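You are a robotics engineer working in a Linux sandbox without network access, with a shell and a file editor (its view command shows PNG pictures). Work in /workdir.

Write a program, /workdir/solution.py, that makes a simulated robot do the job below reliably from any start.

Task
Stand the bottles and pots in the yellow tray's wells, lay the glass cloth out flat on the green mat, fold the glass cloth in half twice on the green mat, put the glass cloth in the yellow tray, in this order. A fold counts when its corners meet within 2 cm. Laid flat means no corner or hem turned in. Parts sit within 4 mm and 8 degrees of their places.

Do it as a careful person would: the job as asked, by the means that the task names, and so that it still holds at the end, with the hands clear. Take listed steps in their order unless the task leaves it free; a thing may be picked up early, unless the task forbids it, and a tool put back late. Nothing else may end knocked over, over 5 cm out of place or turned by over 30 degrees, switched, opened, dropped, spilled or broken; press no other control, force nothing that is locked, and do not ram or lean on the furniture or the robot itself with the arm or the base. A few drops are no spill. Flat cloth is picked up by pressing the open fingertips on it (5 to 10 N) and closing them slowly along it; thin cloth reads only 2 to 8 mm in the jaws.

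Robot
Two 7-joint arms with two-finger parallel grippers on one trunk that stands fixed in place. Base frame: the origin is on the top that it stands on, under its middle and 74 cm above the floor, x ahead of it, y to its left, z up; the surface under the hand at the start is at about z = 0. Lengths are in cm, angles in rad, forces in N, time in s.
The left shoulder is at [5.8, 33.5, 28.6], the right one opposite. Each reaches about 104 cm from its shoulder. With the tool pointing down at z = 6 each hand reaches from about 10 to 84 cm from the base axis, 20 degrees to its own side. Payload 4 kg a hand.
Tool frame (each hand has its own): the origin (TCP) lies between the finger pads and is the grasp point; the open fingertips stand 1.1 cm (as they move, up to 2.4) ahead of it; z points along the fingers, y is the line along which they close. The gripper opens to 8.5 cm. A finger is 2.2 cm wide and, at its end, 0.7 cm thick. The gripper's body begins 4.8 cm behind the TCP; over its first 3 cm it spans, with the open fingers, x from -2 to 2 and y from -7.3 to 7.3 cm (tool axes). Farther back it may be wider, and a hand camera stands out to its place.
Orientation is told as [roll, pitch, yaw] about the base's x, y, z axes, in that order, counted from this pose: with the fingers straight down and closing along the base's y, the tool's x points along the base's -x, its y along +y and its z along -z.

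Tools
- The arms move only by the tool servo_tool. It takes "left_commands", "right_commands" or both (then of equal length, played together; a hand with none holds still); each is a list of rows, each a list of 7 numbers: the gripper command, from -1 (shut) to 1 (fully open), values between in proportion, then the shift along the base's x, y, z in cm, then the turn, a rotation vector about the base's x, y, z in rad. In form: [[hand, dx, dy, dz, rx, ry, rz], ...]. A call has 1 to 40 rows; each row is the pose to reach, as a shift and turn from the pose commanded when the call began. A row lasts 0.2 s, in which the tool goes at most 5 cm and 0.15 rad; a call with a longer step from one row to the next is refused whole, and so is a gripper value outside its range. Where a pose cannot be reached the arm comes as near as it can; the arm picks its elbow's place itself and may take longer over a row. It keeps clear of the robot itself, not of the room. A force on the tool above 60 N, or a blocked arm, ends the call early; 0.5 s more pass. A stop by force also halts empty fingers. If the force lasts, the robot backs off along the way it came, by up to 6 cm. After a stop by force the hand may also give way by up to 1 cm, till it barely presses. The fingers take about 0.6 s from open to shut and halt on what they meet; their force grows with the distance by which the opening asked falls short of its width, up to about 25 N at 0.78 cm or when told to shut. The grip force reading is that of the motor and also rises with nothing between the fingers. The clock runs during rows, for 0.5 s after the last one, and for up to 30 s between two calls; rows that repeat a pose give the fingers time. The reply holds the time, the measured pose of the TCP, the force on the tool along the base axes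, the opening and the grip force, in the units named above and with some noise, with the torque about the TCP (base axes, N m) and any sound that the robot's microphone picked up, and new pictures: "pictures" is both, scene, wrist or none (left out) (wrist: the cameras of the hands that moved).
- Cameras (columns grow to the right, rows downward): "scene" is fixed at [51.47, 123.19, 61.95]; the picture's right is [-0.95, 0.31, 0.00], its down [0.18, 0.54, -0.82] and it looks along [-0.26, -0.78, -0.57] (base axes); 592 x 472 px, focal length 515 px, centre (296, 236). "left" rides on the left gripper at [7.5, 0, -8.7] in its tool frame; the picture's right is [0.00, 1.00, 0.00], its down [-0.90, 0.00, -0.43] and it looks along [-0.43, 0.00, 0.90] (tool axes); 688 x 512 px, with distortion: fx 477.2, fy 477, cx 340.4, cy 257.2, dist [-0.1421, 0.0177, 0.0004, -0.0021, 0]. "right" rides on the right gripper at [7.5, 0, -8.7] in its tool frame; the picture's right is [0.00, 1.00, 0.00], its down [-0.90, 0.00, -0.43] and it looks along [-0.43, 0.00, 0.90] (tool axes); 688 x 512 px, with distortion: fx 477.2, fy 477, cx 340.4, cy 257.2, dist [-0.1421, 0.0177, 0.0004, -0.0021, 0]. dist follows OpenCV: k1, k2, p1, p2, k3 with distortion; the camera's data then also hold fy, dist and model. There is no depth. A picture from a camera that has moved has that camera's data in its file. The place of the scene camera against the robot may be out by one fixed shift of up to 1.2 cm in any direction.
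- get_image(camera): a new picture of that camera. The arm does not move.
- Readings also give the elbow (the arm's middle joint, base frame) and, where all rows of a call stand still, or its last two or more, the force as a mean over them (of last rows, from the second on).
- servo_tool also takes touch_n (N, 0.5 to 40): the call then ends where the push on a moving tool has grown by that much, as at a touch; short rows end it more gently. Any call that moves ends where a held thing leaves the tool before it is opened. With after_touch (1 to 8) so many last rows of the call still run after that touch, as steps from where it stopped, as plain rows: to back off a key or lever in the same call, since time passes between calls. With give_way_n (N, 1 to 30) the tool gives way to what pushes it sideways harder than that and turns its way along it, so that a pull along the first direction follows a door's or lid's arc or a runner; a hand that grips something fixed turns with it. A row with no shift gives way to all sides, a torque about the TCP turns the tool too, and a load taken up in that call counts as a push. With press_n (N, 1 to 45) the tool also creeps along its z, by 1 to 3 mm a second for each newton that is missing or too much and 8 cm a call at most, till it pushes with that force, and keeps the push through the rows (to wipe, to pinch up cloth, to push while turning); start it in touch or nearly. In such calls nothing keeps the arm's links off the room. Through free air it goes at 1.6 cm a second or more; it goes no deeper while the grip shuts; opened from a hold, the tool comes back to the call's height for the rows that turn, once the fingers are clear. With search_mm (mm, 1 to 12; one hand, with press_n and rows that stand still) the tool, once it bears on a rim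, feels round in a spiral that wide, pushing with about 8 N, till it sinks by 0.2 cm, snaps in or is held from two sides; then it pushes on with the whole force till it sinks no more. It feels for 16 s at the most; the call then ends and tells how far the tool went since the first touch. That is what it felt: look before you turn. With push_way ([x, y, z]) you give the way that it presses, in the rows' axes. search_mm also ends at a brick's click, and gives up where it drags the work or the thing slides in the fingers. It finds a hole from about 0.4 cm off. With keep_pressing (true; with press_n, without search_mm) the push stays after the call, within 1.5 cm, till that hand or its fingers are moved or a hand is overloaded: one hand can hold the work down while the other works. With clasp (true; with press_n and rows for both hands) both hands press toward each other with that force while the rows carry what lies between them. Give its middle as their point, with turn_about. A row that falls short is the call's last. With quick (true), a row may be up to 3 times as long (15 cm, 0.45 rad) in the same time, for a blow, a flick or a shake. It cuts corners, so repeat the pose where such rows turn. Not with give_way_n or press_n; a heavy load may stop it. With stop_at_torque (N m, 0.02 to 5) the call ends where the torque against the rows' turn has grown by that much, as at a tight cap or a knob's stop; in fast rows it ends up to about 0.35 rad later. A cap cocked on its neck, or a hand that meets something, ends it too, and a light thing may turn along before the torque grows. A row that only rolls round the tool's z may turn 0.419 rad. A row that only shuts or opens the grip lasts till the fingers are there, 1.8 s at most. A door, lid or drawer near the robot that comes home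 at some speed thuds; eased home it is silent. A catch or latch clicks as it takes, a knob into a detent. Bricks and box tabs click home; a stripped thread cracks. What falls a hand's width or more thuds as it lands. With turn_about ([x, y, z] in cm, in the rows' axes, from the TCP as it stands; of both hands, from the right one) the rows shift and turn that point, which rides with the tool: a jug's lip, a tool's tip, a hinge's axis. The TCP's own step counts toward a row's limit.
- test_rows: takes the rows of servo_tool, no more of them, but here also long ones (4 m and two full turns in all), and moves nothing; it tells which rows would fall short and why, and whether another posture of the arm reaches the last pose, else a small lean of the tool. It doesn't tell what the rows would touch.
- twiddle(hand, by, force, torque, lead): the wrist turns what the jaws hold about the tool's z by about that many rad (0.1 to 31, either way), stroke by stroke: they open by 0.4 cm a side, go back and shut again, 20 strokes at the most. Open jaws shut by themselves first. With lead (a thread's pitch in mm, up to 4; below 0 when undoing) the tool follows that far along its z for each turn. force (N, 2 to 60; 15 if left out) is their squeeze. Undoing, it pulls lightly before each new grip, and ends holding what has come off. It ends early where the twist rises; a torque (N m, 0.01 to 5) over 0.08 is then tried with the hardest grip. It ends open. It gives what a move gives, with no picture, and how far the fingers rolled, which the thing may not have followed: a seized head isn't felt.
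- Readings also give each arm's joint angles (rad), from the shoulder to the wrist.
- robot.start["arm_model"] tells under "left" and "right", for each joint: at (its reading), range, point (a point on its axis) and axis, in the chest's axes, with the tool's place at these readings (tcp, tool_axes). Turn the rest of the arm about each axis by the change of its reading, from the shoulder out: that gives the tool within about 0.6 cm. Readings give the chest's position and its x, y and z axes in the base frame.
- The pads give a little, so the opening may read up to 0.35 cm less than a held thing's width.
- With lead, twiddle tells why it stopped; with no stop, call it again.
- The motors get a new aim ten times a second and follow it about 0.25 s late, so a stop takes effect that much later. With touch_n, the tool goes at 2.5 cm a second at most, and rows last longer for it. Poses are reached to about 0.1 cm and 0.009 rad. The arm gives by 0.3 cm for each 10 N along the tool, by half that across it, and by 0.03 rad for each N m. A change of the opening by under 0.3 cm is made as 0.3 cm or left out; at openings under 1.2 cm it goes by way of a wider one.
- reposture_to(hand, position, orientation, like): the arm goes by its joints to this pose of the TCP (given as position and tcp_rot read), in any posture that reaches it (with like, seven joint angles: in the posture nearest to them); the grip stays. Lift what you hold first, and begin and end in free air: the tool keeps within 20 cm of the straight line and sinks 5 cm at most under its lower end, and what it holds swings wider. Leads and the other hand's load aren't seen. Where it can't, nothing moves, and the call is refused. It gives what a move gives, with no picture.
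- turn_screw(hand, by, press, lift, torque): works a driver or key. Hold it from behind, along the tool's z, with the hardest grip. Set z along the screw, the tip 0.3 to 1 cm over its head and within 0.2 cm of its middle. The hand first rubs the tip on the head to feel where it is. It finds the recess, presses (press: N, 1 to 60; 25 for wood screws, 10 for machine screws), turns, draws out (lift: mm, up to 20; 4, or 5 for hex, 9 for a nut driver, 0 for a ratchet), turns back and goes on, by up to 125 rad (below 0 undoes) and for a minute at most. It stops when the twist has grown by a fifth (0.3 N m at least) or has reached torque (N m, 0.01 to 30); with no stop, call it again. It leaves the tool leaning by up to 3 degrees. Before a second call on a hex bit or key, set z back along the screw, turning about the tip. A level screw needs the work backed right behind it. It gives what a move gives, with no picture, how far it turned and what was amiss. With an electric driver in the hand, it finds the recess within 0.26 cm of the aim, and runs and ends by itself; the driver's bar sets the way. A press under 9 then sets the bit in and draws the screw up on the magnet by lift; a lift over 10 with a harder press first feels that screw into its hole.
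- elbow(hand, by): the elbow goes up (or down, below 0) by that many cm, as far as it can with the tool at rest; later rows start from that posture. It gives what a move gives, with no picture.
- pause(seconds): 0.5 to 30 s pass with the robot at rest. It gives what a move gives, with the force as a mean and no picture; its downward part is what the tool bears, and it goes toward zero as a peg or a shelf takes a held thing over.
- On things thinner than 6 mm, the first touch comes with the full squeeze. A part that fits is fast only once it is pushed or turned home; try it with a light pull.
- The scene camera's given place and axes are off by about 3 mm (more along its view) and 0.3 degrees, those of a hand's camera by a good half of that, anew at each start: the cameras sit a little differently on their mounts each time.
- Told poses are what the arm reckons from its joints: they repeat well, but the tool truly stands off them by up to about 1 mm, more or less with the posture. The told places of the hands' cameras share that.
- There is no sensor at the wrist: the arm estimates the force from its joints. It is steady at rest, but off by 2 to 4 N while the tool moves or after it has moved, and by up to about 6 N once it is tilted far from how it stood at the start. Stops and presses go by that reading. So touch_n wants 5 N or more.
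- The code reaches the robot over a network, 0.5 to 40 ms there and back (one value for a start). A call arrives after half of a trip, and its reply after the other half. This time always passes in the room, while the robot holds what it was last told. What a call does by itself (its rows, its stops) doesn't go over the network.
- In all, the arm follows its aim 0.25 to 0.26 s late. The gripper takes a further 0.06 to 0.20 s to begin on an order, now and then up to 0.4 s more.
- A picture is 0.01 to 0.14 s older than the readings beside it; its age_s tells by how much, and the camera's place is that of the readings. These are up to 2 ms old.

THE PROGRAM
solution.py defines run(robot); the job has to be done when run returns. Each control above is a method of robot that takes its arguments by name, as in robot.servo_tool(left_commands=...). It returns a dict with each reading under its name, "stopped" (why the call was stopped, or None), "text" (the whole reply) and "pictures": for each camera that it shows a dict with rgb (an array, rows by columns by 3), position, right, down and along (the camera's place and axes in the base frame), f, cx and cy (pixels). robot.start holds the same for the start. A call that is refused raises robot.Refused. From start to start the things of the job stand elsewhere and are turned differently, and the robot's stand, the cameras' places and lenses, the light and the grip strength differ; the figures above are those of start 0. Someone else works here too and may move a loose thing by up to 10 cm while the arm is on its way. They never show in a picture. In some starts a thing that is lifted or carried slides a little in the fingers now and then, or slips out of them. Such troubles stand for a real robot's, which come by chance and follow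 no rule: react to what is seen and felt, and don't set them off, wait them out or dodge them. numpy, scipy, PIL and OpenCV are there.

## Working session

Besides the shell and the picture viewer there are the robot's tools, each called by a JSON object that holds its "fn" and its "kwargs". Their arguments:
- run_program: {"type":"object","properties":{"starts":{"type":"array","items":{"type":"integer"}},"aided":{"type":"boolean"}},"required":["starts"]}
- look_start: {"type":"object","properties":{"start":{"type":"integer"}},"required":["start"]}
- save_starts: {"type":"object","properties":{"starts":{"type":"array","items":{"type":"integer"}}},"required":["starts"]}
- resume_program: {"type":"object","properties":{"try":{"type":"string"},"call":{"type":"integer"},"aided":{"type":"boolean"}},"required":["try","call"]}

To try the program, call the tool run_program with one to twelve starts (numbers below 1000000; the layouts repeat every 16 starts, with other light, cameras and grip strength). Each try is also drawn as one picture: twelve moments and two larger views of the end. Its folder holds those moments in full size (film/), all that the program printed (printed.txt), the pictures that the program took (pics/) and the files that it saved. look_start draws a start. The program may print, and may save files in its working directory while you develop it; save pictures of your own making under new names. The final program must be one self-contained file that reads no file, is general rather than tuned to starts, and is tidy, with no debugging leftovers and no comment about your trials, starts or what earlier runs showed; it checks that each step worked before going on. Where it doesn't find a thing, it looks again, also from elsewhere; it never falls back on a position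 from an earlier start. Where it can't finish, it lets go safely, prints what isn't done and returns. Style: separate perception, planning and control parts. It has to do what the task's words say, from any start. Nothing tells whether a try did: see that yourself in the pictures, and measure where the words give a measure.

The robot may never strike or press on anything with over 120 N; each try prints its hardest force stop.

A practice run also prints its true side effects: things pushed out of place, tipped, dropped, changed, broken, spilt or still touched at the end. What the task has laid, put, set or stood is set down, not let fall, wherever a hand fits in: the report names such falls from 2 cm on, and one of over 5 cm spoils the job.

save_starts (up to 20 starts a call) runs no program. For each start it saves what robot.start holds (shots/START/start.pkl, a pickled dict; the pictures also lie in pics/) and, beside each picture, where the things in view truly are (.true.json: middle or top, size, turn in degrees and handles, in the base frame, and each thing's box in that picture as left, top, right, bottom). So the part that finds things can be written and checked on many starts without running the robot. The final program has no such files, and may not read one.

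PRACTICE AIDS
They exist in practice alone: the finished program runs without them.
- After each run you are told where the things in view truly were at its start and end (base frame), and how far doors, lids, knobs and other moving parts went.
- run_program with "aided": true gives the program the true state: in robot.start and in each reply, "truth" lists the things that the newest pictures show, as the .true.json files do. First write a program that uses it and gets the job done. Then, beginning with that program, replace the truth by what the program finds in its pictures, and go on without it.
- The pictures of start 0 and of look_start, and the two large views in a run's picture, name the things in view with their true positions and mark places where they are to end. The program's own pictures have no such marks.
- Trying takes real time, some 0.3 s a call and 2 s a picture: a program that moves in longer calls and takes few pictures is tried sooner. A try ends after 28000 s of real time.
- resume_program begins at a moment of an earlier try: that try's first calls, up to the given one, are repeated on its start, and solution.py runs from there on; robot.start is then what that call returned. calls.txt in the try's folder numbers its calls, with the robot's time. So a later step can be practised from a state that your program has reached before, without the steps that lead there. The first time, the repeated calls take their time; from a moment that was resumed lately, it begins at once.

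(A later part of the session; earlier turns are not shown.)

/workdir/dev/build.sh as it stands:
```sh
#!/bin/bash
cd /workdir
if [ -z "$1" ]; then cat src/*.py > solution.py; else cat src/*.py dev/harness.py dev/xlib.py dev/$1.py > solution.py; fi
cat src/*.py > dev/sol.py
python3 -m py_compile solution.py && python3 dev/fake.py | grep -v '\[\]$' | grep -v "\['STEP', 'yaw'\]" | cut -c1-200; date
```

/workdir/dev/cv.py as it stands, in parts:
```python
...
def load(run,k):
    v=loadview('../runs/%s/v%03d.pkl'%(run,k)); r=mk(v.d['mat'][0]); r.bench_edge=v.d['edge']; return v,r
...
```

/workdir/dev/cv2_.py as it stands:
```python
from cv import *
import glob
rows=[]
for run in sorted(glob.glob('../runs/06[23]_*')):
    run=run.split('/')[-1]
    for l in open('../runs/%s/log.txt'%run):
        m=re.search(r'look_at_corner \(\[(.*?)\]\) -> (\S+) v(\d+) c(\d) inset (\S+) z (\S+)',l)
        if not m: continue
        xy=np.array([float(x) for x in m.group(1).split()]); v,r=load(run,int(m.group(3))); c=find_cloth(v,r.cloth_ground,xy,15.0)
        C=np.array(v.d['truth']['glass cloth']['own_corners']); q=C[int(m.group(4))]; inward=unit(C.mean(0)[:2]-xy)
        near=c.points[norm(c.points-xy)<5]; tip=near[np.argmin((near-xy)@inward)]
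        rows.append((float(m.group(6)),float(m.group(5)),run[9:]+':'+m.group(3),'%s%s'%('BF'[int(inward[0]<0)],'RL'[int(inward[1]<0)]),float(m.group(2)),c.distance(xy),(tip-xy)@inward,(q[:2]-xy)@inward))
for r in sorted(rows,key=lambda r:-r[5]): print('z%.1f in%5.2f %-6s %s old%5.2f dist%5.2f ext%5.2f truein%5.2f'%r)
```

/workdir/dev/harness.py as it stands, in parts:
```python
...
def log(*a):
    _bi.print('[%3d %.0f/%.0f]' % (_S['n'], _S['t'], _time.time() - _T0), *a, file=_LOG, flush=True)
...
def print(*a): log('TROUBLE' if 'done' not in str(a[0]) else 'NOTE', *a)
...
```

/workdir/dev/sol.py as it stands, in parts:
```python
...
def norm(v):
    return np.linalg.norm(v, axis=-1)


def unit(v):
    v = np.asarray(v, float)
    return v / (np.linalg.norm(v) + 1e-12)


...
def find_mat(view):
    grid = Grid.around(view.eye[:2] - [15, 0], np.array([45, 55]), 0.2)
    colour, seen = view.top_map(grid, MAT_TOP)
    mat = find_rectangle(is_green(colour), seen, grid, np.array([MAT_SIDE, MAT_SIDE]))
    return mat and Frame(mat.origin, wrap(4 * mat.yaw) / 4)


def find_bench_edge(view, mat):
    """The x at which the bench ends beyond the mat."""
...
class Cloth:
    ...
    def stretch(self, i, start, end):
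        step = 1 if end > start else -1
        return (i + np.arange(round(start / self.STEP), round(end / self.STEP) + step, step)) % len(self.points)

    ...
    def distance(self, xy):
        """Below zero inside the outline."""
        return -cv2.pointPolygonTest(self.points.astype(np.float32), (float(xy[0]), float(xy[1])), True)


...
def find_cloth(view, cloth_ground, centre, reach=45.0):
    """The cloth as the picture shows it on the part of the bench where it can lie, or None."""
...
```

View /tmp/m.png

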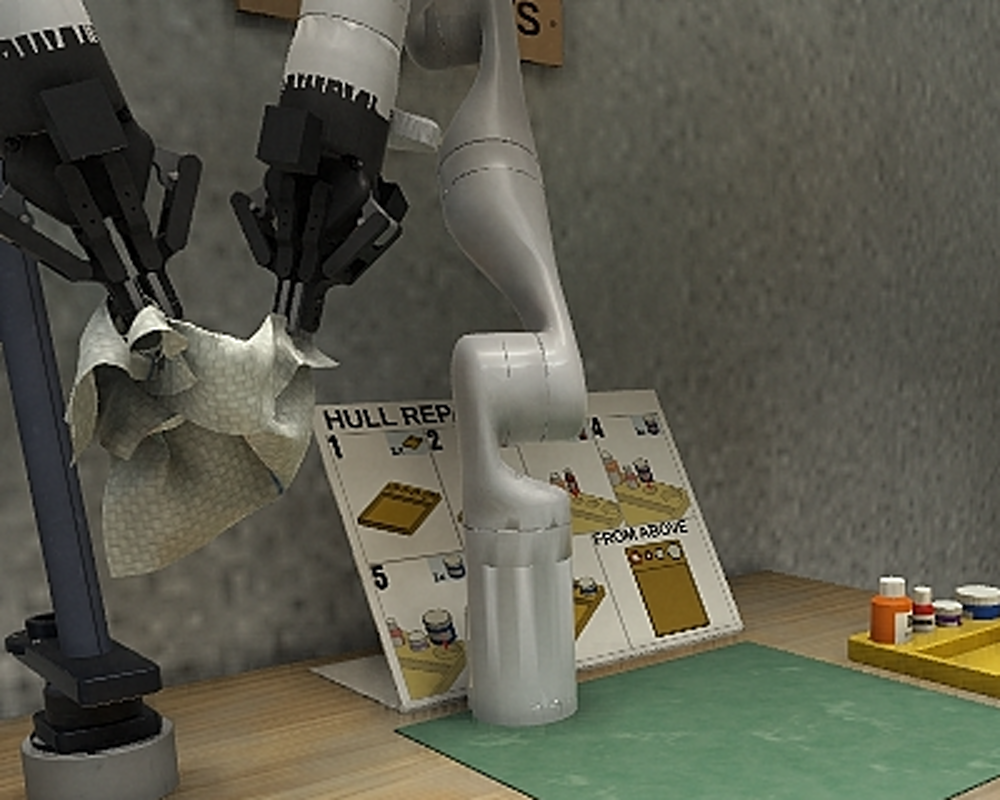

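```bash
cd /workdir/dev; python3 lg2.py '063*' | cut -c1-2600 | fold -w 250
```

```text
063_start14 !reposture_to it found no way there !the resin bottle did not find its well T258 | v30 A331 pair(diag 4/2) r4.6>h2 p24/24 | v33 A763 pair(4/4) r3.8>h0 p20/116 | v36 A873 hem(4/4) r6.7>h2 p20/4 p20 | v39 A964 31.0x31.5 m2.2 b6/10/-0/29 F0 
x1 hem(4/4) r5.0>h2 p24/0 p24 | v42 A961 x1 hem(4/4) r4.3>h0 p24/24 | v45 A982 31.3x31.8 m1.7 b1/18/5/20 F0 hem(4/4) r4.2>M0 p0/28 p16 LOST0/28 !the cloth is not in the fingers | v48 A955 hem(4/4) r2.5>M0 p16/32 | v52 A953 31.0x31.6 m2.0 b26/1/16/-3 
F0 hem(4/4) r6.6>M0 p24/24 | v55 A982 31.4x31.6 m1.2 b15/1/14/3 F0 iron(15,27) | v57 A996 31.6x31.6 m1.0 b7/1/15/2 F0 iron(39,49) | v59 A1000 31.6x31.7 m0.4 b6/1/4/2 F0 o-2 o1 o0[-0,11] o4 crease r0.0>M0 p20/20 | v66 A505 15.9x31.9 m0.3 b4/3/4/1 F1 g
1.1 slide | v68 A459 31.7x15.9 m0.2 b1/2/2/3 F1 g1.2 slide | v70 A456 31.7x15.9 m0.2 b0/1/3/3 F1 g1.1 edge[0.2,0.2] | v71 A259 16.1x16.1 m0.3 b4/4/2/3 F2 g1.0 slide | v74 A210 15.8x16.1 m0.2 b4/3/2/3 F2 g0.9 edge[0.44] | v76 A246 15.8x15.6 m0.2 b2/2/
2/2 F2 g0.9 done
063_start16 T205 | v24 A264 pair(3/4) r-1.0>h-1 p40/24 | v27 A308 pair(4/5) r3.3>h1 p48/16 <slip> | v30 A628 hem(diag 4/5) r6.4>M0 p24/67 | v33 A608 x1 pair(4/5) r3.8>h1 p0/56 p0 LOST0/56 <None right hand out of reach, approached as far> !the cloth i
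s not in the fingers <None right hand out of reach, approached as far> <None right hand out of reach, approached as far> <None right hand out of reach, approached as far> | v36 A609 pair(4/4) r4.8>h1 p19/24 | v39 A874 pair(2/5) r1.9>h0 p29/24 | v42 A
855 hem(4/4) r6.6>h2 p64/16 | v45 A934 30.6x31.4 m2.5 b1/29/13/32 F0 x1 pair(1/5) r3.2>h0 p35/19 | v48 A874 hem(3/5) r4.7>M0 p67/24 | v51 A914 29.4x31.4 m1.9 b2/12/4/27 x1 hem(5/5) r6.5>h1 p24/0 p13 LOST24/8 | v54 A843 x1 pair(3/4) r4.1>h-1 p24/0 p0 
LOST24/0 !the cloth is not in the fingers | v57 A893 30.1x29.9 m2.3 b14/25/20/2 x2 hem(4/4) r2.6>h0 p61/48 | v60 A873 x1 hem(5/3) r4.4>h0 p61/16 | v63 A915 29.3x31.4 m1.5 b5/9/3/16 hem(5/5) r6.6>h2 p19/19 | v66 A882 29.5x30.5 m2.4 b7/1/19/25 x1 hem(4
/5) r6.6>M0 p67/51 | v69 A976 31.2x31.4 m1.1 b3/1/8/14 F0 iron(15,49) | v72 A953 31.3x31.5 m0.5 b13/2/7/3 F0 o-4 o1 o4[7,4] o-1 x1 hem(5/4) r6.9>h1 p45/0 p16 | v79 A839 pair(4/5) r3.8>h0 p19/29 | v82 A870 hem(5/4) r6.8>M0 p24/19 | v85 A926 hem(5/4) r
6.7>h1 p83/0 p61 | v88 A878 hem(5/4) r4.9>M0 p29/0 p19 | v91 A968 31.2x31.6 m1.5 b2/12/2/22 F0 iron(39,30) | v93 A968 31.2x31.3 m1.1 b2/5/2/16 F0 hem(5/4) r5.0>M0 p29/45 | v96 A952 x2 hem(4/5) r6.8>h1 p29/13 LOST29/8 | v99 A898 31.1x29.0 m1.8 b8/1/10
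/5 x1 hem(4/4) r6.7>M0 p24/19 | v102 A816 hem(4/4) r6.4>M0 p24/48 not done:
063_start17 T201 | v24 A249 pair(4/4) r1.3>h2 p55/20 | v27 A255 single(5) r-0.4>h-1 p20 | v29 A514 hem(4/4) r6.4>M0 p64/17 | v32 A887 29.6x30.5 m2.5 b-4/11/2/25 x1 hem(4/4) r6.7>h1 p20/20 | v35 A955 31.2x30.8 m1.3 b10/5/15/-4 F0 hem(4/5) r5.3>M0 p20/
17 | v38 A957 x1 hem(4/4) r6.9>h1 p20/17 | v41 A972 31.4x31.1 m1.1 b5/2/11/-2 F0 hem(4/4) r5.3>M0 p20/20 | v44 A1001 31.8x31.7 m0.6 b9/2/5/3 F0 iron(17,23) | v46 A1008 31.9x31.7 m0.3 b2/2/5/3 F0 o6[-1,9] o2 o2 o11[2,15] crimp(13,45) | v52 A1001 31.7x
31.7 m0.3 b3/2/5/2 F0 o4[2,9] o2 o1 o4[1,9] crease r0.0>M0 p20/20 | v59 A514 16.1x32.0 m0.4 b2/4/6/-0 F1 g0.9 slide | v61 A463 31.7x16.0 m0.4 b-1/1/3/6 F1 g1.2 slide | v63 A460 31.7x16.0 m0.4 b-0/1/4/6 F1 g1.1 edge[0.2,0.2] | v64 A261 16.1x16.3 m0.3 
b2/4/3/4 F2 g1.2 slide | v67 A213 15.8x16.3 m0.3 b3/3/1/4 F2 g1.2 edge[0.43] | v69 A246 15.8x15.6 m0.2 b2/1/2/2 F2 g1.0 done
063_start19 T222 | v25 A293 pair(diag 3/1) r0.4>h0 p72/20 | v28 A452 pair(3/4) r4.2>h2 p23/12 p16 | v31 A722 pair(3/3) r3.8>h-1 p68/20 | v34 A923 30.8x30.7 m2.4 b33/23/11/12 F0 pair(4/4) r1.9>h-1 p20/23 <slip> | v37 A927 x1 hem(5/4) r2.0>M0 p23/16 | 
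v41 A969 31.1x31.6 m2.0 b1/7/1/27 F0 iron(12,51) | v43 A987 31.5x31.6 m0.4 b2/6/1/6 F0 o10[-0,6] o-2 o3[-3,8] o4 crimp(13,29) | v49 A982 31.4x31.6 m0.5 b-1/7/1/7 F0 o13[-5,5] o-3 o3[0,8] o5 crimp(13,28) | v55 A982 31.5x31.6 m0.5 b-1/7/1/7 F0 o16[-6,5
] o-2 o3[-1,8] o4 x2 hem(4/4) r5.7>M0 p23/33 <None right hand out of reach, approached as far> | v62 A998 31.6x31.7 m0.7 b4/6/1/10 F0 iron(16,51) | v65 A985 31.5x31.6 m0.3 b3/5/1/5 F0 o-2 o-2 o3[-1,8] o6[1,4] crease r0.0>M0 <stopped in row 1 (left ha
nd): the arm was block> p20/40 | v72 A506 15.9x31.9 m0.2 b3/3/2/1 F1 g2.8 slide <slip> | v74 A459 31.7x15.9 m0.2 b3/3/1/3 F1 g2.8 edge[0.2,0.2] | v75 A255 15.9x16.1 m0.2 b3/1/3/3 F2 g2.5 slide <slip> | v78 A207 15.8x16.1 m0.2 b2/2/2/2 F2 g2.4 edge[0.
85] | v80 A243 15.7x15.5 m0.2 b2/2/3/3 F2 g2.2 done
063_start20 T193 | v24 A407 single(3) r-1.6>h-1 p23 | v26 A392 single(4) r-1.3>h1 p21 | v28 A298 pair(5/4) r1.1>h0 p44/21 | v31 A280 single(4) r0.6>h1 p31 | v33 A415 pair(4/3) r1.5>h0 p21/39 | v36 A553 pair(4/4) r4.7>h-1 p23/68 | v39 A867 hem(5/5) r4
.8>M0 p29/21 | v42 A921 29.6x31.4 m1.1 b4/13/6/6 hem(4/4) r6.9>M0 p21/23 <slip> LOST21/0 <None right hand out of reach, approached as far> | v45 A959 30.9x31.5 m1.4 b-5/7/4/17 F0 hem(4/4) r6.8>M0 p31/16 <slip> LOST23/0 | v48 A500 x3 single(4) r1.4>h-
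1 p23 | v50 A475 pair(3/5) r1.8>h2 p39/31 <stopped in row 36 (left hand): the arm was bloc> !the hands were held up with the cloth | v53 A400 pair(2/5) r1.0>h0 p36/21 | v56 A609 pair(5/3) r3.1>h2 p21/23 | v59 A820 single(4) r-1.2>h1 p23 | v61 A457 pa
ir(diag 6/3) r1.8>h2 p29/23 | v64 A598 pair(4/4) r4.6>h0 p21/36 | v67 A929 30.3x30.8 m2.3 b11/-2/16/2 hem(4/3) r5.2>M0 p21/21 | v70 A905 28.9x31.3 m1.4 b12/10/2/3 x1 hem(4/4) r5.1>M0 p23/0 p23 | v73 A919 29.1x31.6 m1.5 b7/9/3/7 x1 hem(4/4) r6.9>h1 p8
8/21 <slip> LOST21/0 | v76 A353 pair(3/1) r1.3>h0 p36/31 | v79 A287 single(4) r3.3>h1 p36 | v81 A422 pair(4/4) r2.3>h0 p23/88 | v84 A377 pair(4/4) r2.6>h0 p36/31 | v87 A387 single(2) r3.3>h-1 p36 | v89 A429 pair(1/4) r1.5>h0 p36/21 | v92 A493 pair(4/
4) r2.6>h1 p36/31 <slip> not done:
063_start21 !the pigment pot is no longer where it stoo T210 | v27 A283 pair(3/4) r1.7>h1 p72/19 | v30 A540 pair(4/4) r4.9>h0 p15/19 | v33 A940 hem(4/4) r6.8>M0 p19/19 | v37 A982 31.3x31.5 m0.6 b6/8/5/3 F0 iron(37,22) | v39 A990 31.4x31.6 m0.6 b8/-0/
5/3 F0 iron(15,21) | v42 A964 31.5x31.4 m0.6 b0/2/4/5 F0 x2 hem(4/4) r4.8>M0 p19/68 | v45 A976 x1 hem(4/5) r6.9>h1 p23/11 p15 LOST23/4 | v48 A956 hem(4/5) r1.4>M0 p11/23 p19 | v52 A932 31.0x31.6 m2.1 b25/2/8/10 F0 iron(10,23) | v54 A934 31.2x31.5 m2.
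2 b26/2/8/10 F0 iron(35,43) | v56 A943 31.3x31.5 m1.9 b22/2/4/11 F0 iron(12,45) | v58 A939 31.2x31.5 m1.4 b18/0/5/1 F0 o-1[18,4] o-2 o-0 o-2 crimp(9,22) | v64 A956 31.6x31.6 m0.4 b6/2/4/2 F0 o-1 o-2 o-0 o-0 crease r0.0>M0 p46/19 | v71 A508 15.9x31.9 
m0.4 b3/5/3/1 F1 g0.4 slide <slip> | v73 A461 31.7x15.8 m0.3 b0/1/5/2 F1 g0.9 slide <slip> | v75 A459 31.7x15.9 m0.4 b1/1/6/2 F1 g0.9 <stopped in row 13 (left hand): the force on the> !the cloth is not in the fingers | v76 A457 31.7x15.9 m0.3 b1/1/5/
2 F1 g0.9 <stopped in row 13 (left hand): the force on the> !the cloth is not in the fingers | v77 A459 31.7x15.9 m0.3 b0/0/5/3 F1 g1.0 <stopped in row 13 (left hand): the force on the> <stopped in row 17 (left hand): the arm was bloc> !a hand did no
t get there (stopped in row 17 (left hand): the a | v78 A459 31.7x15.9 m0.4 b0/0/5/3 F1 g1.0 <stopped in row 13 (left hand): the force on the> <stopped in row 16 (right hand): the force on th> !a hand did not get there (stopped in row 16 (right hand)
: the  | v79 A459 31.7x15.9 m0.4 b0/1/6/3 F1 g0.9 <stopped in row 13 (left hand): the force on the> !the cloth is not in the fingers | v80 A458 31.7x15.9 m0.4 b1/3/5/2 F1 g1.0 <stopped in row 13 (left hand): the force on the> !the cloth is not in the
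 fingers | v81 A456 31.7x15.8 m0.3 b0/2/6/2 F1 g1.0 <stopped in row 13 (left hand): the force on the> !the cloth is not in the fingers | v82 A458 31.7x15.9 m0.4 b0/2/6/2 F1 g1.0 <stopped in row 13 (left hand): the force on the> !the cloth is not in t
he fingers | v83 A458 31.7x15.9 m0.4 b1/3/6/2 F1 g1.0 <stopped in row 13 (left hand): the force on the> !the cloth is not in the fingers | v84 A457 31.7x15.9 m0.4 b0/2/6/2 F1 g1.0 <stopped in row 13 (left hand): the force on the> !the cloth is not in
 the fingers | v85 A459 31.7x15.9 m0.4 b0/3/6/2 F1 g1.0 <stopped in row 13 (left hand): the force on the> !the cloth is not in the fingers not done:
063_start24 T197 | v24 A255 pair(diag 4/2) r0.8>h2 p24/27 | v27 A328 single(3) r-1.7>h-1 p20 | v29 A406 hem(3/5) r5.9>M0 <stopped in row 3 (right hand): the force on the> p0/27 p0 LOST0/27 !the cloth is not in the fingers | v32 A431 pair(diag 9/2) r2
.9>h2 p77/65 | v35 A618 hem(4/4) r6.7>M0 p20/20 | v38 A975 31.1x31.4 m0.9 b-1/7/2/10 F0 iron(19,45) | v41 A964 31.2x31.3 m0.5 b1/6/1/6 F0 o10[1,4] o1[4,8] o0 o8[5,6] crimp(12,24) | v47 A949 31.2x31.2 m0.7 b1/7/0/5 F0 o19[2,4] o0[7,8] o-0 o7[2,6] crim
p(11,23) | v53 A944 31.2x31.3 m0.5 b3/6/1/6 F0 o14[2,4] o1[2,8] o0 o8[7,6] crimp(9,47) | v59 A948 31.4x31.3 m0.5 b4/5/1/4 F0 o15[4,4] o1[1,8] o-1 o2 x2 hem(4/4) r4.2>M0 p24/15 | v66 A971 31.0x31.4 m0.6 b7/6/2/5 F0 o0 o0[2,8] o0 o3[9,5] crease r0.0>M0
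 p20/20 | v73 A500 15.8x31.7 m0.4 b1/6/3/1 F1 g0.6 slide | v75 A452 31.7x15.8 m0.3 b0/2/2/4 F1 g0.6 edge[0.32,0.24] | v76 A255 15.8x16.2 m0.3 b2/3/2/5 F2 g1.0 slide | v79 A210 15.8x16.2 m0.3 b2/2/2/5 F2 g1.0 edge[0.41] | v81 A246 15.9x15.5 m0.3 b5/2/
4/3 F2 g0.9 done
063_start26 T200 | v24 A235 pair(diag 3/4) r2.4>h1 p72/64 | v27 A286 pair(diag 3/4) r3.1>h1 p64/24 | v30 A472 pair(diag 5/4) r3.2>h0 p16/80 | v33 A499 x1 hem(5/4) r6.2>h2 p40/0 p0 LOST40/0 <None left hand out of reach, approached as far > !the cloth 
is not in the fingers | v36 A508 x1 pair(diag 1/4) r4.3>h1 p68/32 | v39 A593 pair(5/4) r4.5>h2 p52/20 | v42 A796 hem(4/4) r2.6>M0 p20/24 | v45 A807 hem(4/5) r2.6>M0 p20/28 | v49 A796 x1 hem(4/5) r6.9>h1 p52/20 | v52 A929 pair(3/4) r0.9>h0 p32/20 | v5
5 A957 30.5x31.3 m1.0 b10/-2/-0/8 F0 pair(4/5) r3.5>h0 p16/24 | v58 A890 29.2x31.3 m2.6 b22/-0/1/30 x1 hem(3/2) r2.0>h0 p24/20 | v61 A825 hem(5/4) r5.3>h2 p20/20 | v64 A851 hem(5/5) r4.9>h2 p40/20 | v67 A843 hem(4/4) r3.6>M0 p20/20 | v71 A905 29.1x31
.4 m1.7 b6/12/2/22 hem(5/4) r6.6>h1 p28/20 | v75 A916 x1 hem(3/3) r3.3>M0 p36/16 LOST20/0 !the cloth is not in the fingers <None right hand out of reach, approached as far> | v78 A936 x1 hem(4/4) r4.7>h-1 p20/60 | v81 A860 30.6x28.8 m1.7 b10/1/22/-1 
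hem(4/4) r4.1>M0 p24/24 | v85 A968 30.9x31.6 m1.1 b-3/9/0/14 F0 iron(38,27) | v87 A979 31.1x31.6 m1.1 b-1/3/0/15 F0 iron(15,49) | v89 A977 31.1x31.6 m0.8 b-0/4/1/10 F0 o0[-0,13] o4 o2 o11[19,20] crimp(12,49) | v95 A982 31.2x31.7 m0.8 b-1/3/1/8 F0 o-0
[0,13] o4 o2 o5[7,11] crease r0.0>M0 p40/20 | v102 A500 15.8x31.7 m0.2 b0/1/1/2 F1 g1.6 slide <slip> | v104 A452 31.7x15.7 m0.2 b0/2/1/2 F1 g3.1 slide | v106 A448 31.7x15.8 m0.2 b1/3/2/2 F1 g3.1 slide not done:
063_start27 T226 | v26 A243 pair(5/3) r0.1>h2 p40/47 | v29 A257 15.1x23.4 m1.6 b4/0/21/14 pair(6/4) r2.1>h0 p116/40 | v32 A645 pair(4/5) r6.1>h2 p11/25 p0 LOST0/25 !the cloth is not in the fingers | v35 A697 pair(4/4) r5.6>h0 p29/40 | v38 A715 single
(5) r4.1>h-1 p25 | v40 A349 pair(5/3) r0.2>h0 p40/65 | v43 A331 pair(4/4) r2.2>h2 p21/68 | v46 A369 single(3) r4.1>h1 p36 | v48 A328 pair(diag 5/3) r1.5>h0 p40/40 | v51 A485 pair(5/4) r1.4>h2 p25/11 p4 LOST25/4 !the cloth is not in the fingers | v54 
A525 pair(4/4) r5.1>h2 p21/65 | v57 A930 30.5x30.9 m1.7 b17/15/5/10 hem(5/4) r4.3>M0 p25/29 | v60 A968 31.1x31.4 m1.3 b7/12/9/5 F0 iron(40,29) | v62 A976 31.2x31.4 m0.7 b7/-0/10/5 F0 iron(38,52) | v64 A969 31.3x31.2 m0.6 b8/1/8/4 F0 hem(4/4) r6.8>M0 
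p25/29 | v67 A993 31.6x31.6 m0.6 b8/2/7/1 F0 iron(16,27) | v69 A997 31.5x31.7 m0.6 b7/2/6/1 F0 o-4 o1[0,15] o8[1,4] o3[-2,9] crimp(40,51) | v75 A990 31.5x31.5 m0.6 b4/1/8/1 F0 o-4 o1[0,15] o-1 o3[-1,9] crease r0.0>M0 p29/21 | v82 A506 15.9x31.8 m0.4 
b1/6/4/1 F1 g1.9 slide | v84 A461 31.7x15.9 m0.3 b1/1/4/5 F1 g2.6 slide | v86 A455 31.7x15.9 m0.3 b1/1/4/4 F1 g2.9 edge[0.21,0.29] | v87 A257 16.0x16.1 m0.4 b4/2/3/6 F2 g1.6 slide | v90 A208 15.8x16.0 m0.4 b3/1/3/6 F2 g1.6 edge[0.51] | v92 A246 15.9x
15.6 m0.4 b6/4/2/5 F2 g1.6 done
063_start28 T204 | v24 A295 pair(diag 3/4) r2.0>h0 p47/23 | v27 A479 pair(5/4) r4.6>h1 p94/20 | v30 A751 pair(5/4) r2.3>h2 p20/23 | v33 A864 pair(4/4) r1.5>h0 p31/23 | v36 A878 x1 hem(5/4) r6.9>h1 p23/4 p16 <slip> LOST23/0 | v39 A371 pair(3/5) r4.9>h
0 p35/27 | v42 A863 pair(4/4) r6.0>h-1 p20/23 | v45 A903 x1 hem(4/5) r6.7>h0 p51/16 LOST23/8 | v48 A420 pair(diag 1/6) r2.5>h1 p47/23 | v51 A450 single(2) r2.8>h-1 p109 | v53 A381 pair(3/5) r1.3>h2 p31/39 | v56 A535 pair(5/4) r1.2>h-1 p20/43 | v59 A5
72 hem(4/4) r6.4>h2 p43/20 | v62 A904 hem(4/4) r4.4>M0 p20/23 | v65 A990 31.3x31.7 m0.8 b1/2/12/8 F0 iron(40,50) | v67 A943 31.7x31.6 m0.5 b3/1/7/8 F0 hem(5/4) r6.7>M0 p20/20 | v70 A991 31.4x31.6 m0.7 b1/2/9/8 F0 iron(40,49) | v72 A994 31.5x31.6 m0.6
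 b1/2/3/8 F0 hem(5/4) r6.7>M0 p23/20 | v75 A983 31.1x31.7 m1.1 b-1/2/5/12 F0 iron(16,51) | v77 A988 31.2x31.7 m0.7 b-1/2/4/8 F0 o10[7,15] o3[1,8] o9[-3,4] o0 crimp(15,27) | v83 A999 31.5x31.8 m0.7 b0/3/4/9 F0 o2[2,8] o3[1,8] o7[-3,4] o0 crease r0.0>M
0 p31/35 | v90 A506 15.9x31.9 m0.3 b2/3/5/1 F1 g0.5 slide | v92 A455 31.7x16.0 m0.4 b2/2/0/6 F1 g2.3 slide | v94 A457 31.7x16.0 m0.4 b2/1/4/6 F1 g1.8 edge[0.2,0.2] | v95 A259 16.0x16.3 m0.2 b2/4/3/3 F2 g1.1 slide | v98 A213 15.8x16.3 m0.2 b2/3/3/3 F2
 g1.1 edge[0.82] not done:
063_start29 T201 | v24 A228 pair(3/4) r-0.7>h2 REF p86/20 <stopped in row 6 (left hand): the arm was block> !the hands were held up with the cloth | v27 A308 pair(2/4) r1.5>h2 p43/62 | v30 A553 pair(4/1) r1.8>h1 p23/35 | v33 A799 hem(5/4) r4.9>M0 p62
/23 | v36 A845 x2 pair(3/4) r5.7>h2 p23/20 <stopped in row 3 (left hand): the arm was block> !the hands were held up with the cloth | v40 A468 pair(3/3) r2.3>h0 p35/82 | v43 A935 30.4x31.3 m2.4 b-2/3/7/34 hem(4/4) r6.5>h2 p20/0 p0 LOST20/0 !the cloth
 is not in the fingers | v46 A995 pair(4/5) r2.5>h0 !the cloth is no longer where it lay | v49 A990 pair(4/4) r2.5>h0 !the cloth is no longer where it lay | v52 A976 31.0x31.7 m1.6 b-2/3/9/22 F0 x1 pair(4/4) r2.6>h-1 p20/62 | v55 A924 x1 hem(4/6) r4.
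3>h0 !the cloth is no longer where it lay | v58 A924 x1 hem(5/4) r3.2>M0 p20/27 | v62 A933 x2 hem(4/4) r6.6>h1 p59/20 | v65 A983 pair(3/4) r1.0>h0 p35/20 | v68 A953 hem(5/5) r4.7>M0 p39/20 | v71 A920 x1 hem(4/4) r6.8>h1 p20/20 | v74 A974 hem(4/4) r4.
1>M0 p20/0 p20 | v77 A913 x2 hem(4/4) r4.0>h1 p20/55 <slip> LOST20/8 !the cloth is not in the fingers | v80 A952 30.8x31.3 m1.4 b8/16/5/18 F0 iron(20,27) | v82 A961 30.9x31.4 m1.5 b-6/17/5/20 F0 iron(40,28) | v84 A964 30.9x31.4 m1.5 b-6/7/5/21 F0 iro
n(17,50) | v86 A981 31.3x31.4 m0.5 b-2/6/5/7 F0 o1[0,12] o14[10,21] o1 o1 crimp(40,29) | v92 A984 31.3x31.5 m0.4 b-2/5/5/6 F0 o1[1,12] o1 o0 o2 crease r0.0>M0 p39/23 | v99 A506 15.8x32.2 m0.9 b4/2/11/8 F1 g2.1 slide <slip> | v101 A457 31.7x15.7 m0.9 
b8/1/1/11 F1 g2.5 slide <slip> | v103 A450 31.7x15.7 m1.0 b8/1/2/11 F1 g2.6 edge[0.23,0.23] not done:
063_start31 T210 | v25 A335 pair(diag 4/2) r4.6>h2 p29/21 | v28 A789 x1 hem(4/3) r6.5>h0 p29/16 <slip> LOST16/8 | v31 A371 pair(1/3) r3.2>h-1 p68/29 <slip> | v34 A798 pair(4/3) r3.1>h0 p39/13 LOST21/8 !the cloth is not in the fingers | v37 A818 x1 he
m(4/4) r4.9>h0 p23/21 | v40 A922 hem(4/4) r6.8>h2 p21/16 | v43 A981 31.2x31.7 m1.8 b-0/3/11/7 F0 hem(4/3) r6.7>M0 p21/23 | v46 A1001 31.7x31.8 m0.5 b4/7/3/7 F0 o2 o0 o5[1,8] o-3 crease r0.0>M0 p23/31 | v53 A503 15.8x31.8 m0.3 b2/3/4/3 F1 g0.7 slide |
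 v55 A451 31.7x15.9 m0.4 b3/1/1/4 F1 g1.0 slide | v57 A456 31.7x15.9 m0.3 b3/1/3/3 F1 g0.9 edge[0.21,0.21] | v58 A257 16.0x16.1 m0.4 b5/2/2/3 F2 g0.9 slide | v61 A205 15.8x16.1 m0.3 b4/3/2/3 F2 g0.8 edge[0.44] | v63 A247 15.9x15.6 m0.2 b2/2/3/1 F2 g0
.6 done
```

```bash
cd /workdir/dev; dev=1; ./build.sh >/dev/null; cat cv.py | head -30; cat > /tmp/be.py <<'E'
from cv import *
import glob
for run in sorted(glob.glob('../runs/063_*')):
    run=run.split('/')[-1]; out=[]
    ks=[int(m) for m in re.findall(r"look_at_cloth.*?'v(\d+)'",open('../runs/%s/log.txt'%run).read())]
    for k in [1]+ks[::3]:
        try: v,r=load(run,k)
        except Exception as e: continue
        if v.eye[1]<25: continue
        mat=find_mat(v)
        if mat is None: continue
        t=v.d['truth']['green mat_top']['top'] if 'green mat_top' in v.d['truth'] else None
        out.append('%d:%.2f/%.2f'%(k,mat.origin[0]-t[0],find_bench_edge(v,mat)-t[0]-24))
    print(run,'%.2f'%(v.d['edge']-t[0]-24),*out)
E
PYTHONPATH=. python3 /tmp/be.py
```

```text
"""cv.py cols run:k ... : corner views with the outline found"""
from util import *
from e7 import *
import sys,re
def corner_of(run,k):
    for l in open('../runs/%s/log.txt'%run):
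        m=re.search(r'look_at_corner \(\[(.*?)\]\) -> (\S+) v%d (.*)'%k,l)
        if m: return np.array([float(x) for x in m.group(1).split()]),float(m.group(2)),m.group(3)
def load(run,k):
    v=loadview('../runs/%s/v%03d.pkl'%(run,k)); r=mk(v.d['mat'][0]); r.bench_edge=v.d['edge']; return v,r
if __name__=='__main__':
  ims=[]
  for a in sys.argv[2:]:
    run,k=a.split(':'); k=int(k); v,r=load(run,k); xy,val,t=corner_of(run,k); im=v.rgb.copy()
    im[v.clear==0]//=2
    c=find_cloth(v,r.cloth_ground,xy,15.0); p=v.project(at(xy,0.4)).astype(int); S=4
    im=np.pad(im,((200,200),(200,200),(0,0)))[p[1]+200-70:p[1]+200+50,p[0]+200-70:p[0]+200+70]; im=cv2.resize(im,None,fx=3,fy=3,interpolation=cv2.INTER_CUBIC)
    f=lambda q:tuple(((v.project(q)-p+[70,70]+0.5)*3).astype(int).tolist())
    for q,s in zip(c.points,c.sure): cv2.circle(im,f(at(q,0.4)),1,(255,0,0) if s else (0,0,255),-1)
    for q in v.d['truth']['glass cloth']['own_corners']: cv2.drawMarker(im,f(np.array(q)),(255,0,255),cv2.MARKER_CROSS,10,1)
    cv2.putText(im,'%s %.2f %s'%(a[9:],val,t),(3,13),0,0.45,(255,255,0),1); ims.append(im)
  save(tile(ims,int(sys.argv[1])))Traceback (most recent call last):
  File "/tmp/be.py", line 1, in <module>
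    from cv import *
  File "/workdir/dev/cv.py", line 2, in <module>
    from util import *
  File "/workdir/dev/util.py", line 16, in <module>
    import cv2
ModuleNotFoundError: No module named 'cv2'
```

```bash
cd /workdir/dev; PYTHONPATH=.:$PYTHONPATH python3 /tmp/be.py; python3 cv2_.py | head -42; cat e14.py | head -40; cat ev_sp.py | head -40
```

```text
063_start14 0.13 57:0.10/-0.00 68:0.20/0.10 74:0.14/8.74
063_start16 -0.18 33:-0.12/-0.22 51:-0.12/-0.12 69:-0.15/-0.15 91:-0.10/-0.20
063_start17 0.27 63:0.22/8.62 69:0.24/0.04
063_start19 0.11 62:0.13/0.03 74:0.18/0.08 80:0.31/0.31
063_start20 -0.02 48:0.15/0.05
063_start21 -0.72 75:-0.18/8.22 78:-0.22/8.38 81:-0.16/8.44 84:-0.10/8.40
063_start24 -0.03 75:0.07/8.57 81:0.13/0.03
063_start26 0.27 104:-0.12/8.28
063_start27 -0.21 60:-0.09/-0.09 82:-0.10/-0.20 87:-0.09/-1.79
063_start28 -0.00 75:-0.01/-0.01 90:0.07/0.07 95:0.10/-1.60
063_start29 -0.04 101:0.25/0.15
063_start31 -0.05 55:-0.12/-0.12 61:-0.13/8.77
z0.7 in 0.17 16:73  BR old-0.39 dist 2.65 ext 2.39 truein 0.60
z2.0 in 1.88 26:93  BL old 1.09 dist 2.02 ext 1.96 truein 1.86
z0.4 in 1.77 21:59  BR old-0.08 dist 1.93 ext 1.91 truein 1.87
z2.1 in 1.01 29:88  FR old 1.36 dist 1.86 ext 1.68 truein 1.02
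z1.1 in 0.71 26:99  BL old 0.47 dist 1.38 ext 1.32 truein 0.85
z1.5 in 0.21 17:50  BL old 1.08 dist 1.08 ext 1.06 truein 0.47
z0.8 in 0.74 24:49  FR old 0.04 dist 1.07 ext 1.03 truein 0.52
z0.4 in 0.44 21:65  BR old-0.12 dist 1.04 ext 1.02 truein 0.98
z0.4 in 0.48 27:70  BR old-0.37 dist 1.03 ext 1.02 truein 0.94
z0.8 in 0.15 24:68  FR old 0.05 dist 1.02 ext 1.01 truein 0.49
z1.5 in 0.08 5:5    FL old 0.92 dist 1.01 ext 1.01 truein 0.21
z1.5 in 0.04 27:71  FR old 0.10 dist 1.00 ext 0.99 truein 0.30
z0.7 in 0.44 5:11   FL old 0.04 dist 0.97 ext 0.90 truein 0.54
z1.1 in-0.00 14:62  FL old 0.03 dist 0.97 ext 0.95 truein 0.52
z0.8 in 0.24 24:55  FR old 0.06 dist 0.94 ext 0.94 truein 0.50
z0.8 in 0.35 24:43  FR old 0.11 dist 0.93 ext 0.93 truein 0.47
z0.7 in 0.38 27:76  BR old-0.36 dist 0.90 ext 0.89 truein 0.74
z1.5 in 0.66 28:78  BR old 0.95 dist 0.89 ext 0.88 truein 0.31
z0.6 in 0.74 24:57  BL old 0.76 dist 0.89 ext 0.86 truein 0.55
z0.4 in 0.19 28:81  BL old 0.05 dist 0.89 ext 0.72 truein 0.51
z1.5 in 0.03 27:77  FR old 0.07 dist 0.87 ext 0.85 truein 0.17
z0.9 in-0.11 27:79  BL old 0.30 dist 0.87 ext 0.86 truein 0.20
z0.8 in 0.09 24:61  FR old 0.08 dist 0.86 ext 0.86 truein 0.38
z0.4 in 0.17 31:50  BL old-0.26 dist 0.86 ext 0.83 truein 0.72
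z0.5 in 0.27 24:67  BR old 0.05 dist 0.85 ext 0.59 truein 0.38
z0.4 in 0.20 19:59  BL old 0.45 dist 0.84 ext 0.84 truein 0.47
z0.4 in 0.38 27:78  FL old-0.14 dist 0.84 ext 0.82 truein 0.48
z0.4 in 0.45 31:48  FR old 0.04 dist 0.82 ext 0.82 truein 0.61
z0.4 in 0.21 19:53  BL old 0.51 dist 0.82 ext 0.82 truein 0.47
z0.7 in 0.02 26:97  FR old 0.39 dist 0.81 ext 0.78 truein 0.20
z0.7 in-0.08 26:91  FR old 0.37 dist 0.81 ext 0.78 truein 0.18
z0.4 in 0.22 28:87  BL old 0.03 dist 0.80 ext 0.75 truein 0.58
z0.9 in-0.19 27:73  BL old 0.28 dist 0.80 ext 0.80 truein 0.13
z0.6 in 0.49 24:45  BL old 0.77 dist 0.79 ext 0.74 truein 0.48
z1.3 in-0.01 26:90  BR old 0.00 dist 0.77 ext 0.56 truein 0.06
z1.3 in 0.05 26:96  BR old-0.03 dist 0.77 ext 0.58 truein 0.11
z0.4 in 0.66 16:75  FL old 0.38 dist 0.75 ext 0.62 truein 0.51
z0.6 in 0.18 24:51  BL old 0.68 dist 0.75 ext 0.73 truein 0.44
z0.4 in 0.42 14:60  BR old-0.19 dist 0.75 ext 0.74 truein 0.56
z0.4 in 0.31 19:47  BL old 0.45 dist 0.74 ext 0.74 truein 0.50
z0.5 in 0.86 24:70  BL old 0.28 dist 0.73 ext 0.72 truein 0.53
z0.8 in 0.10 28:85  FR old 0.33 dist 0.73 ext 0.73 truein 0.37
from e7 import *
import sol
for M in ((1.7, 2.8, 2.2), (2.3, 3.5, 3.0), (2.3, 2.8, 2.2)):
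  sol.MARGIN, sol.FLAP, sol.SMOOTHING = M; print(M)
  for mat in MATS:
    r=mk(mat); out=[]
    for c in (rect((30,mat[1]-36),0.0),rect((30,mat[1]-36),0.3),rect(flat_places(r)[0].to_base((15.6,0)),0.05)):
        r.cloth=c; pk,p=plan_spreading(r,[],0); out.append('%s>%s %s'%(pk.name,p[1].origin,[ '%.2f'%np.arccos(-q.poses[-1][1][2,2]) for q in p[0].values()]))
    sh=c.as_rectangle(r.bench_edge)
    print(' ',mat,out,[[bool(plan_stroke(r,k,s)) for k in sh.corners] for s in (IRONING,CRIMPING)])
from e7 import *
import sol,sys,collections
from pairs import err,S
keys=[k for k in S if k[0].startswith(sys.argv[1])][int(sys.argv[2])::int(sys.argv[3])]
_pl=sol.plan_lay; calls=[]
def pl(room,pickup,goals):
    r=_pl(room,pickup,goals); calls.append((pickup,goals,r)); return r
sol.plan_lay=pl
for k in keys:
    e=S[k]; r=mk(e['mat'][0]); r.bench_edge=e['edge']; r.cloth=c=Cloth(*e['border']); calls.clear(); t=time.time(); p=plan_spreading(r,[],0)
    def d(pk,g): 
        pl_=places_of(pk); return '%s%s(%.1f %s h%.1f)'%(pk.name,'M' if len(g)==6 else '',pk.rating,' '.join('%.0f,%.0f'%tuple(x) for x in pl_),pk.source.yaw)
    out='%s/%s:%d m%.0f A%.0f '%(k[0][:3],k[0].split('start')[1],k[1],e['mat'][0][1],c.area)+' '.join('x'+d(pk,g) for pk,g,_ in calls[:-1][:3])
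    if p:
        pl_=places_of(p[0]); out+=' => '+d(*calls[-1][:2])+' ->%.0f'%(p[1][1].yaw/np.pi*2)
        if len(pl_)==2: out+=' e%.0f'%err(dict(a=pl_[0],b=pl_[1]),e['C'],e['eye'])[0]
    print(out,'n%d %.0fs'%(len(calls),time.time()-t),flush=True)
```

```bash
cd /workdir/dev; cat > cv3.py <<'E'
from cv import *
import glob
rows=[]
def tip_of(c,xy,inward):
    near=norm(c.points-xy)<4
    i=np.flatnonzero(near)[np.argmin((c.points[near]-xy)@inward)]
    return c.points[i], c.sure[c.stretch(i,-1.5,1.5)].all()
for run in sorted(glob.glob('../runs/06[23]_*')):
    run=run.split('/')[-1]; top=None
    for l in open('../runs/%s/log.txt'%run):
        m=re.search(r"look_at_cloth.*?'v(\d+)'",l)
        if m: topk=int(m.group(1)); top=None
        m=re.search(r'look_at_corner \(\[(.*?)\]\) -> (\S+) v(\d+) c(\d) inset (\S+) z (\S+)',l)
        if not m: continue
        xy=np.array([float(x) for x in m.group(1).split()]); v,r=load(run,int(m.group(3))); c=find_cloth(v,r.cloth_ground,xy,15.0)
        C=np.array(v.d['truth']['glass cloth']['own_corners']); q=C[int(m.group(4))]
        if top is None: tv,_=load(run,topk); top=find_cloth(tv,r.cloth_ground,C.mean(0)[:2])
        inward=unit(top.centre-xy)
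        (a,sa),(b,sb)=tip_of(top,xy,inward),tip_of(c,xy,inward)
        ta,tb=[(xy-w.eye[:2])/w.eye[2] for w in (tv,v)]
        dz=(b-a)@inward/((tb-ta)@inward); dz2=(b-a)@(tb-ta)/((tb-ta)@(tb-ta))
        rows.append((float(m.group(6)),float(m.group(5)),run[9:]+':'+m.group(3),'%s%s'%('BF'[int(inward[0]<0)],'RL'[int(inward[1]<0)]),float(m.group(2)),c.distance(xy),dz+.4,dz2+.4,(a-xy-dz*ta)@inward,ta@inward,tb@inward,'' if sa and sb else 'unsure%d%d'%(sa,sb)))
for r in sorted(rows,key=lambda r:-r[6])[:60]: print('z%.1f in%5.2f %-6s %s old%5.2f dist%5.2f Z%5.2f Z2%5.2f IN%5.2f t%5.2f %5.2f %s'%r)
print([ (r[0],round(r[6],2),r[2]) for r in sorted(rows,key=lambda r:-r[6])[60:] if r[0]>0.75], len(rows))
E
python3 cv3.py
```

```text
z0.7 in 0.17 16:73  BR old-0.39 dist 2.65 Z 1.74 Z2 1.25 IN 1.78 t-0.53  0.44 unsure00
z2.1 in 1.01 29:88  FR old 1.36 dist 1.86 Z 1.67 Z2 1.84 IN 0.85 t-0.21  0.66 
z1.5 in 0.66 28:78  BR old 0.95 dist 0.89 Z 1.45 Z2 1.36 IN 0.42 t-0.51  0.44 
z1.5 in 0.04 27:71  FR old 0.10 dist 1.00 Z 1.40 Z2 1.28 IN 0.33 t-0.24  0.67 
z1.5 in 0.08 5:5    FL old 0.92 dist 1.01 Z 1.34 Z2 1.28 IN 0.39 t-0.25  0.66 
z1.3 in-0.01 26:90  BR old 0.00 dist 0.77 Z 1.32 Z2 1.33 IN 0.16 t-0.50  0.45 
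z1.5 in 0.03 27:77  FR old 0.07 dist 0.87 Z 1.31 Z2 1.13 IN 0.24 t-0.24  0.67 
z1.3 in 0.05 26:96  BR old-0.03 dist 0.77 Z 1.29 Z2 1.30 IN 0.19 t-0.50  0.45 
z2.0 in 1.88 26:93  BL old 1.09 dist 2.02 Z 1.27 Z2 1.14 IN 1.38 t-0.52  0.66 
z0.9 in-0.11 27:79  BL old 0.30 dist 0.87 Z 1.05 Z2 1.03 IN 0.43 t-0.52  0.67 
z1.5 in 0.21 17:50  BL old 1.08 dist 1.08 Z 1.05 Z2 1.02 IN 0.64 t-0.52  0.65 
z1.1 in 0.71 26:99  BL old 0.47 dist 1.38 Z 1.03 Z2 1.00 IN 0.90 t-0.52  0.66 
z0.9 in-0.19 27:73  BL old 0.28 dist 0.80 Z 1.01 Z2 0.99 IN 0.39 t-0.52  0.66 
z0.8 in 0.23 28:84  BR old 0.21 dist 0.60 Z 1.00 Z2 0.96 IN 0.32 t-0.52  0.44 
z1.1 in-0.00 14:62  FL old 0.03 dist 0.97 Z 0.94 Z2 0.94 IN 0.59 t-0.26  0.67 
z0.8 in 0.10 28:85  FR old 0.33 dist 0.73 Z 0.92 Z2 0.84 IN 0.38 t-0.25  0.66 
z0.4 in 0.44 21:65  BR old-0.12 dist 1.04 Z 0.89 Z2 0.96 IN 0.87 t-0.55  0.29 
z0.8 in 0.15 24:68  FR old 0.05 dist 1.02 Z 0.88 Z2 0.84 IN 0.69 t-0.32  0.66 
z0.7 in-0.14 17:54  FR old 0.18 dist 0.65 Z 0.87 Z2 0.85 IN 0.34 t-0.25  0.66 
z0.7 in 0.38 27:76  BR old-0.36 dist 0.90 Z 0.86 Z2 0.89 IN 0.67 t-0.50  0.46 
z1.2 in 0.08 29:93  BR old 0.11 dist 0.18 Z 0.86 Z2 0.76 IN-0.04 t-0.50  0.45 
z1.2 in 0.05 29:87  BR old 0.08 dist 0.13 Z 0.84 Z2 0.91 IN-0.09 t-0.50  0.45 
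z0.9 in-0.07 17:47  BR old 0.58 dist 0.64 Z 0.82 Z2 0.80 IN 0.40 t-0.55  0.43 
z0.8 in 0.74 24:49  FR old 0.04 dist 1.07 Z 0.82 Z2 0.81 IN 0.75 t-0.25  0.66 
z0.9 in 0.18 17:53  BR old 0.39 dist 0.72 Z 0.82 Z2 0.87 IN 0.48 t-0.52  0.44 
z0.8 in 0.35 24:43  FR old 0.11 dist 0.93 Z 0.81 Z2 0.73 IN 0.65 t-0.25  0.66 
z0.8 in 0.14 28:79  FR old 0.34 dist 0.57 Z 0.81 Z2 0.73 IN 0.26 t-0.25  0.67 
z0.7 in-0.21 17:48  FR old 0.15 dist 0.56 Z 0.80 Z2 0.70 IN 0.27 t-0.26  0.66 
z0.8 in 0.24 24:55  FR old 0.06 dist 0.94 Z 0.79 Z2 0.71 IN 0.68 t-0.25  0.66 
z0.7 in 0.02 26:97  FR old 0.39 dist 0.81 Z 0.78 Z2 0.79 IN 0.53 t-0.25  0.66 unsure00
z0.7 in-0.08 26:91  FR old 0.37 dist 0.81 Z 0.78 Z2 0.84 IN 0.53 t-0.25  0.66 unsure00
z0.8 in 0.09 24:61  FR old 0.08 dist 0.86 Z 0.76 Z2 0.75 IN 0.62 t-0.25  0.67 
z0.6 in-0.08 16:76  BL old-0.08 dist 0.71 Z 0.76 Z2 0.75 IN 0.41 t-0.51  0.68 
z0.4 in 0.48 27:70  BR old-0.37 dist 1.03 Z 0.71 Z2 0.69 IN 0.88 t-0.52  0.45 
z0.8 in 0.10 31:49  FL old 0.53 dist 0.59 Z 0.70 Z2 0.74 IN 0.38 t-0.31  0.67 
z0.8 in-0.26 19:46  FL old 0.33 dist 0.36 Z 0.69 Z2 0.72 IN 0.16 t-0.28  0.67 
z0.7 in 0.10 19:66  BR old-0.24 dist 0.65 Z 0.69 Z2 0.61 IN 0.52 t-0.51  0.44 unsure00
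z0.6 in 0.74 24:57  BL old 0.76 dist 0.89 Z 0.69 Z2 0.68 IN 0.67 t-0.51  0.66 
z0.5 in-0.55 19:56  BR old 1.63 dist 0.11 Z 0.68 Z2 0.59 IN-0.02 t-0.49  0.47 
z0.8 in 0.00 19:52  FL old 0.29 dist 0.39 Z 0.65 Z2 0.65 IN 0.19 t-0.27  0.67 
z0.6 in-0.21 14:63  BL old 0.40 dist 0.54 Z 0.64 Z2 0.64 IN 0.35 t-0.52  0.66 
z0.6 in 0.18 24:51  BL old 0.68 dist 0.75 Z 0.64 Z2 0.64 IN 0.56 t-0.51  0.67 
z0.5 in-0.46 19:50  BR old 1.30 dist 0.14 Z 0.64 Z2 0.56 IN 0.03 t-0.50  0.46 
z0.8 in-0.11 19:68  FL old 0.27 dist 0.32 Z 0.63 Z2 0.62 IN 0.17 t-0.26  0.66 
z0.6 in-0.04 19:44  BR old 1.00 dist 0.44 Z 0.62 Z2 0.56 IN 0.32 t-0.49  0.46 
z0.5 in 0.40 24:63  BL old 0.17 dist 0.62 Z 0.61 Z2 0.61 IN 0.45 t-0.52  0.67 
z0.4 in 0.14 19:69  BL old 0.64 dist 0.73 Z 0.61 Z2 0.60 IN 0.59 t-0.52  0.65 
z0.4 in 0.45 31:48  FR old 0.04 dist 0.82 Z 0.60 Z2 0.54 IN 0.69 t-0.32  0.67 
z0.5 in 0.86 24:70  BL old 0.28 dist 0.73 Z 0.60 Z2 0.59 IN 0.59 t-0.44  0.67 
z0.4 in 1.77 21:59  BR old-0.08 dist 1.93 Z 0.59 Z2 0.64 IN 1.85 t-0.53  0.29 
z0.4 in 0.01 21:60  FR old-0.17 dist 0.25 Z 0.58 Z2 0.57 IN 0.04 t-0.25  0.67 
z0.6 in 0.49 24:45  BL old 0.77 dist 0.79 Z 0.57 Z2 0.56 IN 0.62 t-0.51  0.67 
z0.4 in-0.40 21:62  BL old-0.16 dist 0.19 Z 0.57 Z2 0.54 IN 0.07 t-0.52  0.67 
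z0.7 in 0.44 5:11   FL old 0.04 dist 0.97 Z 0.56 Z2 0.49 IN 0.79 t-0.26  0.66 
z0.9 in 0.07 17:56  BL old 0.41 dist 0.46 Z 0.56 Z2 0.54 IN 0.34 t-0.52  0.66 
z0.4 in 0.25 24:48  BR old 1.88 dist 0.18 Z 0.55 Z2 0.52 IN 0.08 t-0.54  0.44 
z0.4 in-0.19 21:68  BL old-0.05 dist 0.28 Z 0.54 Z2 0.51 IN 0.17 t-0.52  0.67 
z0.4 in-0.00 16:74  FR old 0.06 dist 0.33 Z 0.54 Z2 0.56 IN 0.18 t-0.26  0.67 
z0.5 in 0.27 24:67  BR old 0.05 dist 0.85 Z 0.53 Z2 0.53 IN 0.52 t-0.46  0.44 
z0.5 in-0.29 26:98  FL old 0.21 dist 0.22 Z 0.53 Z2 0.55 IN 0.11 t-0.26  0.67 
[(0.8, np.float64(0.52), '19:58')] 104
```

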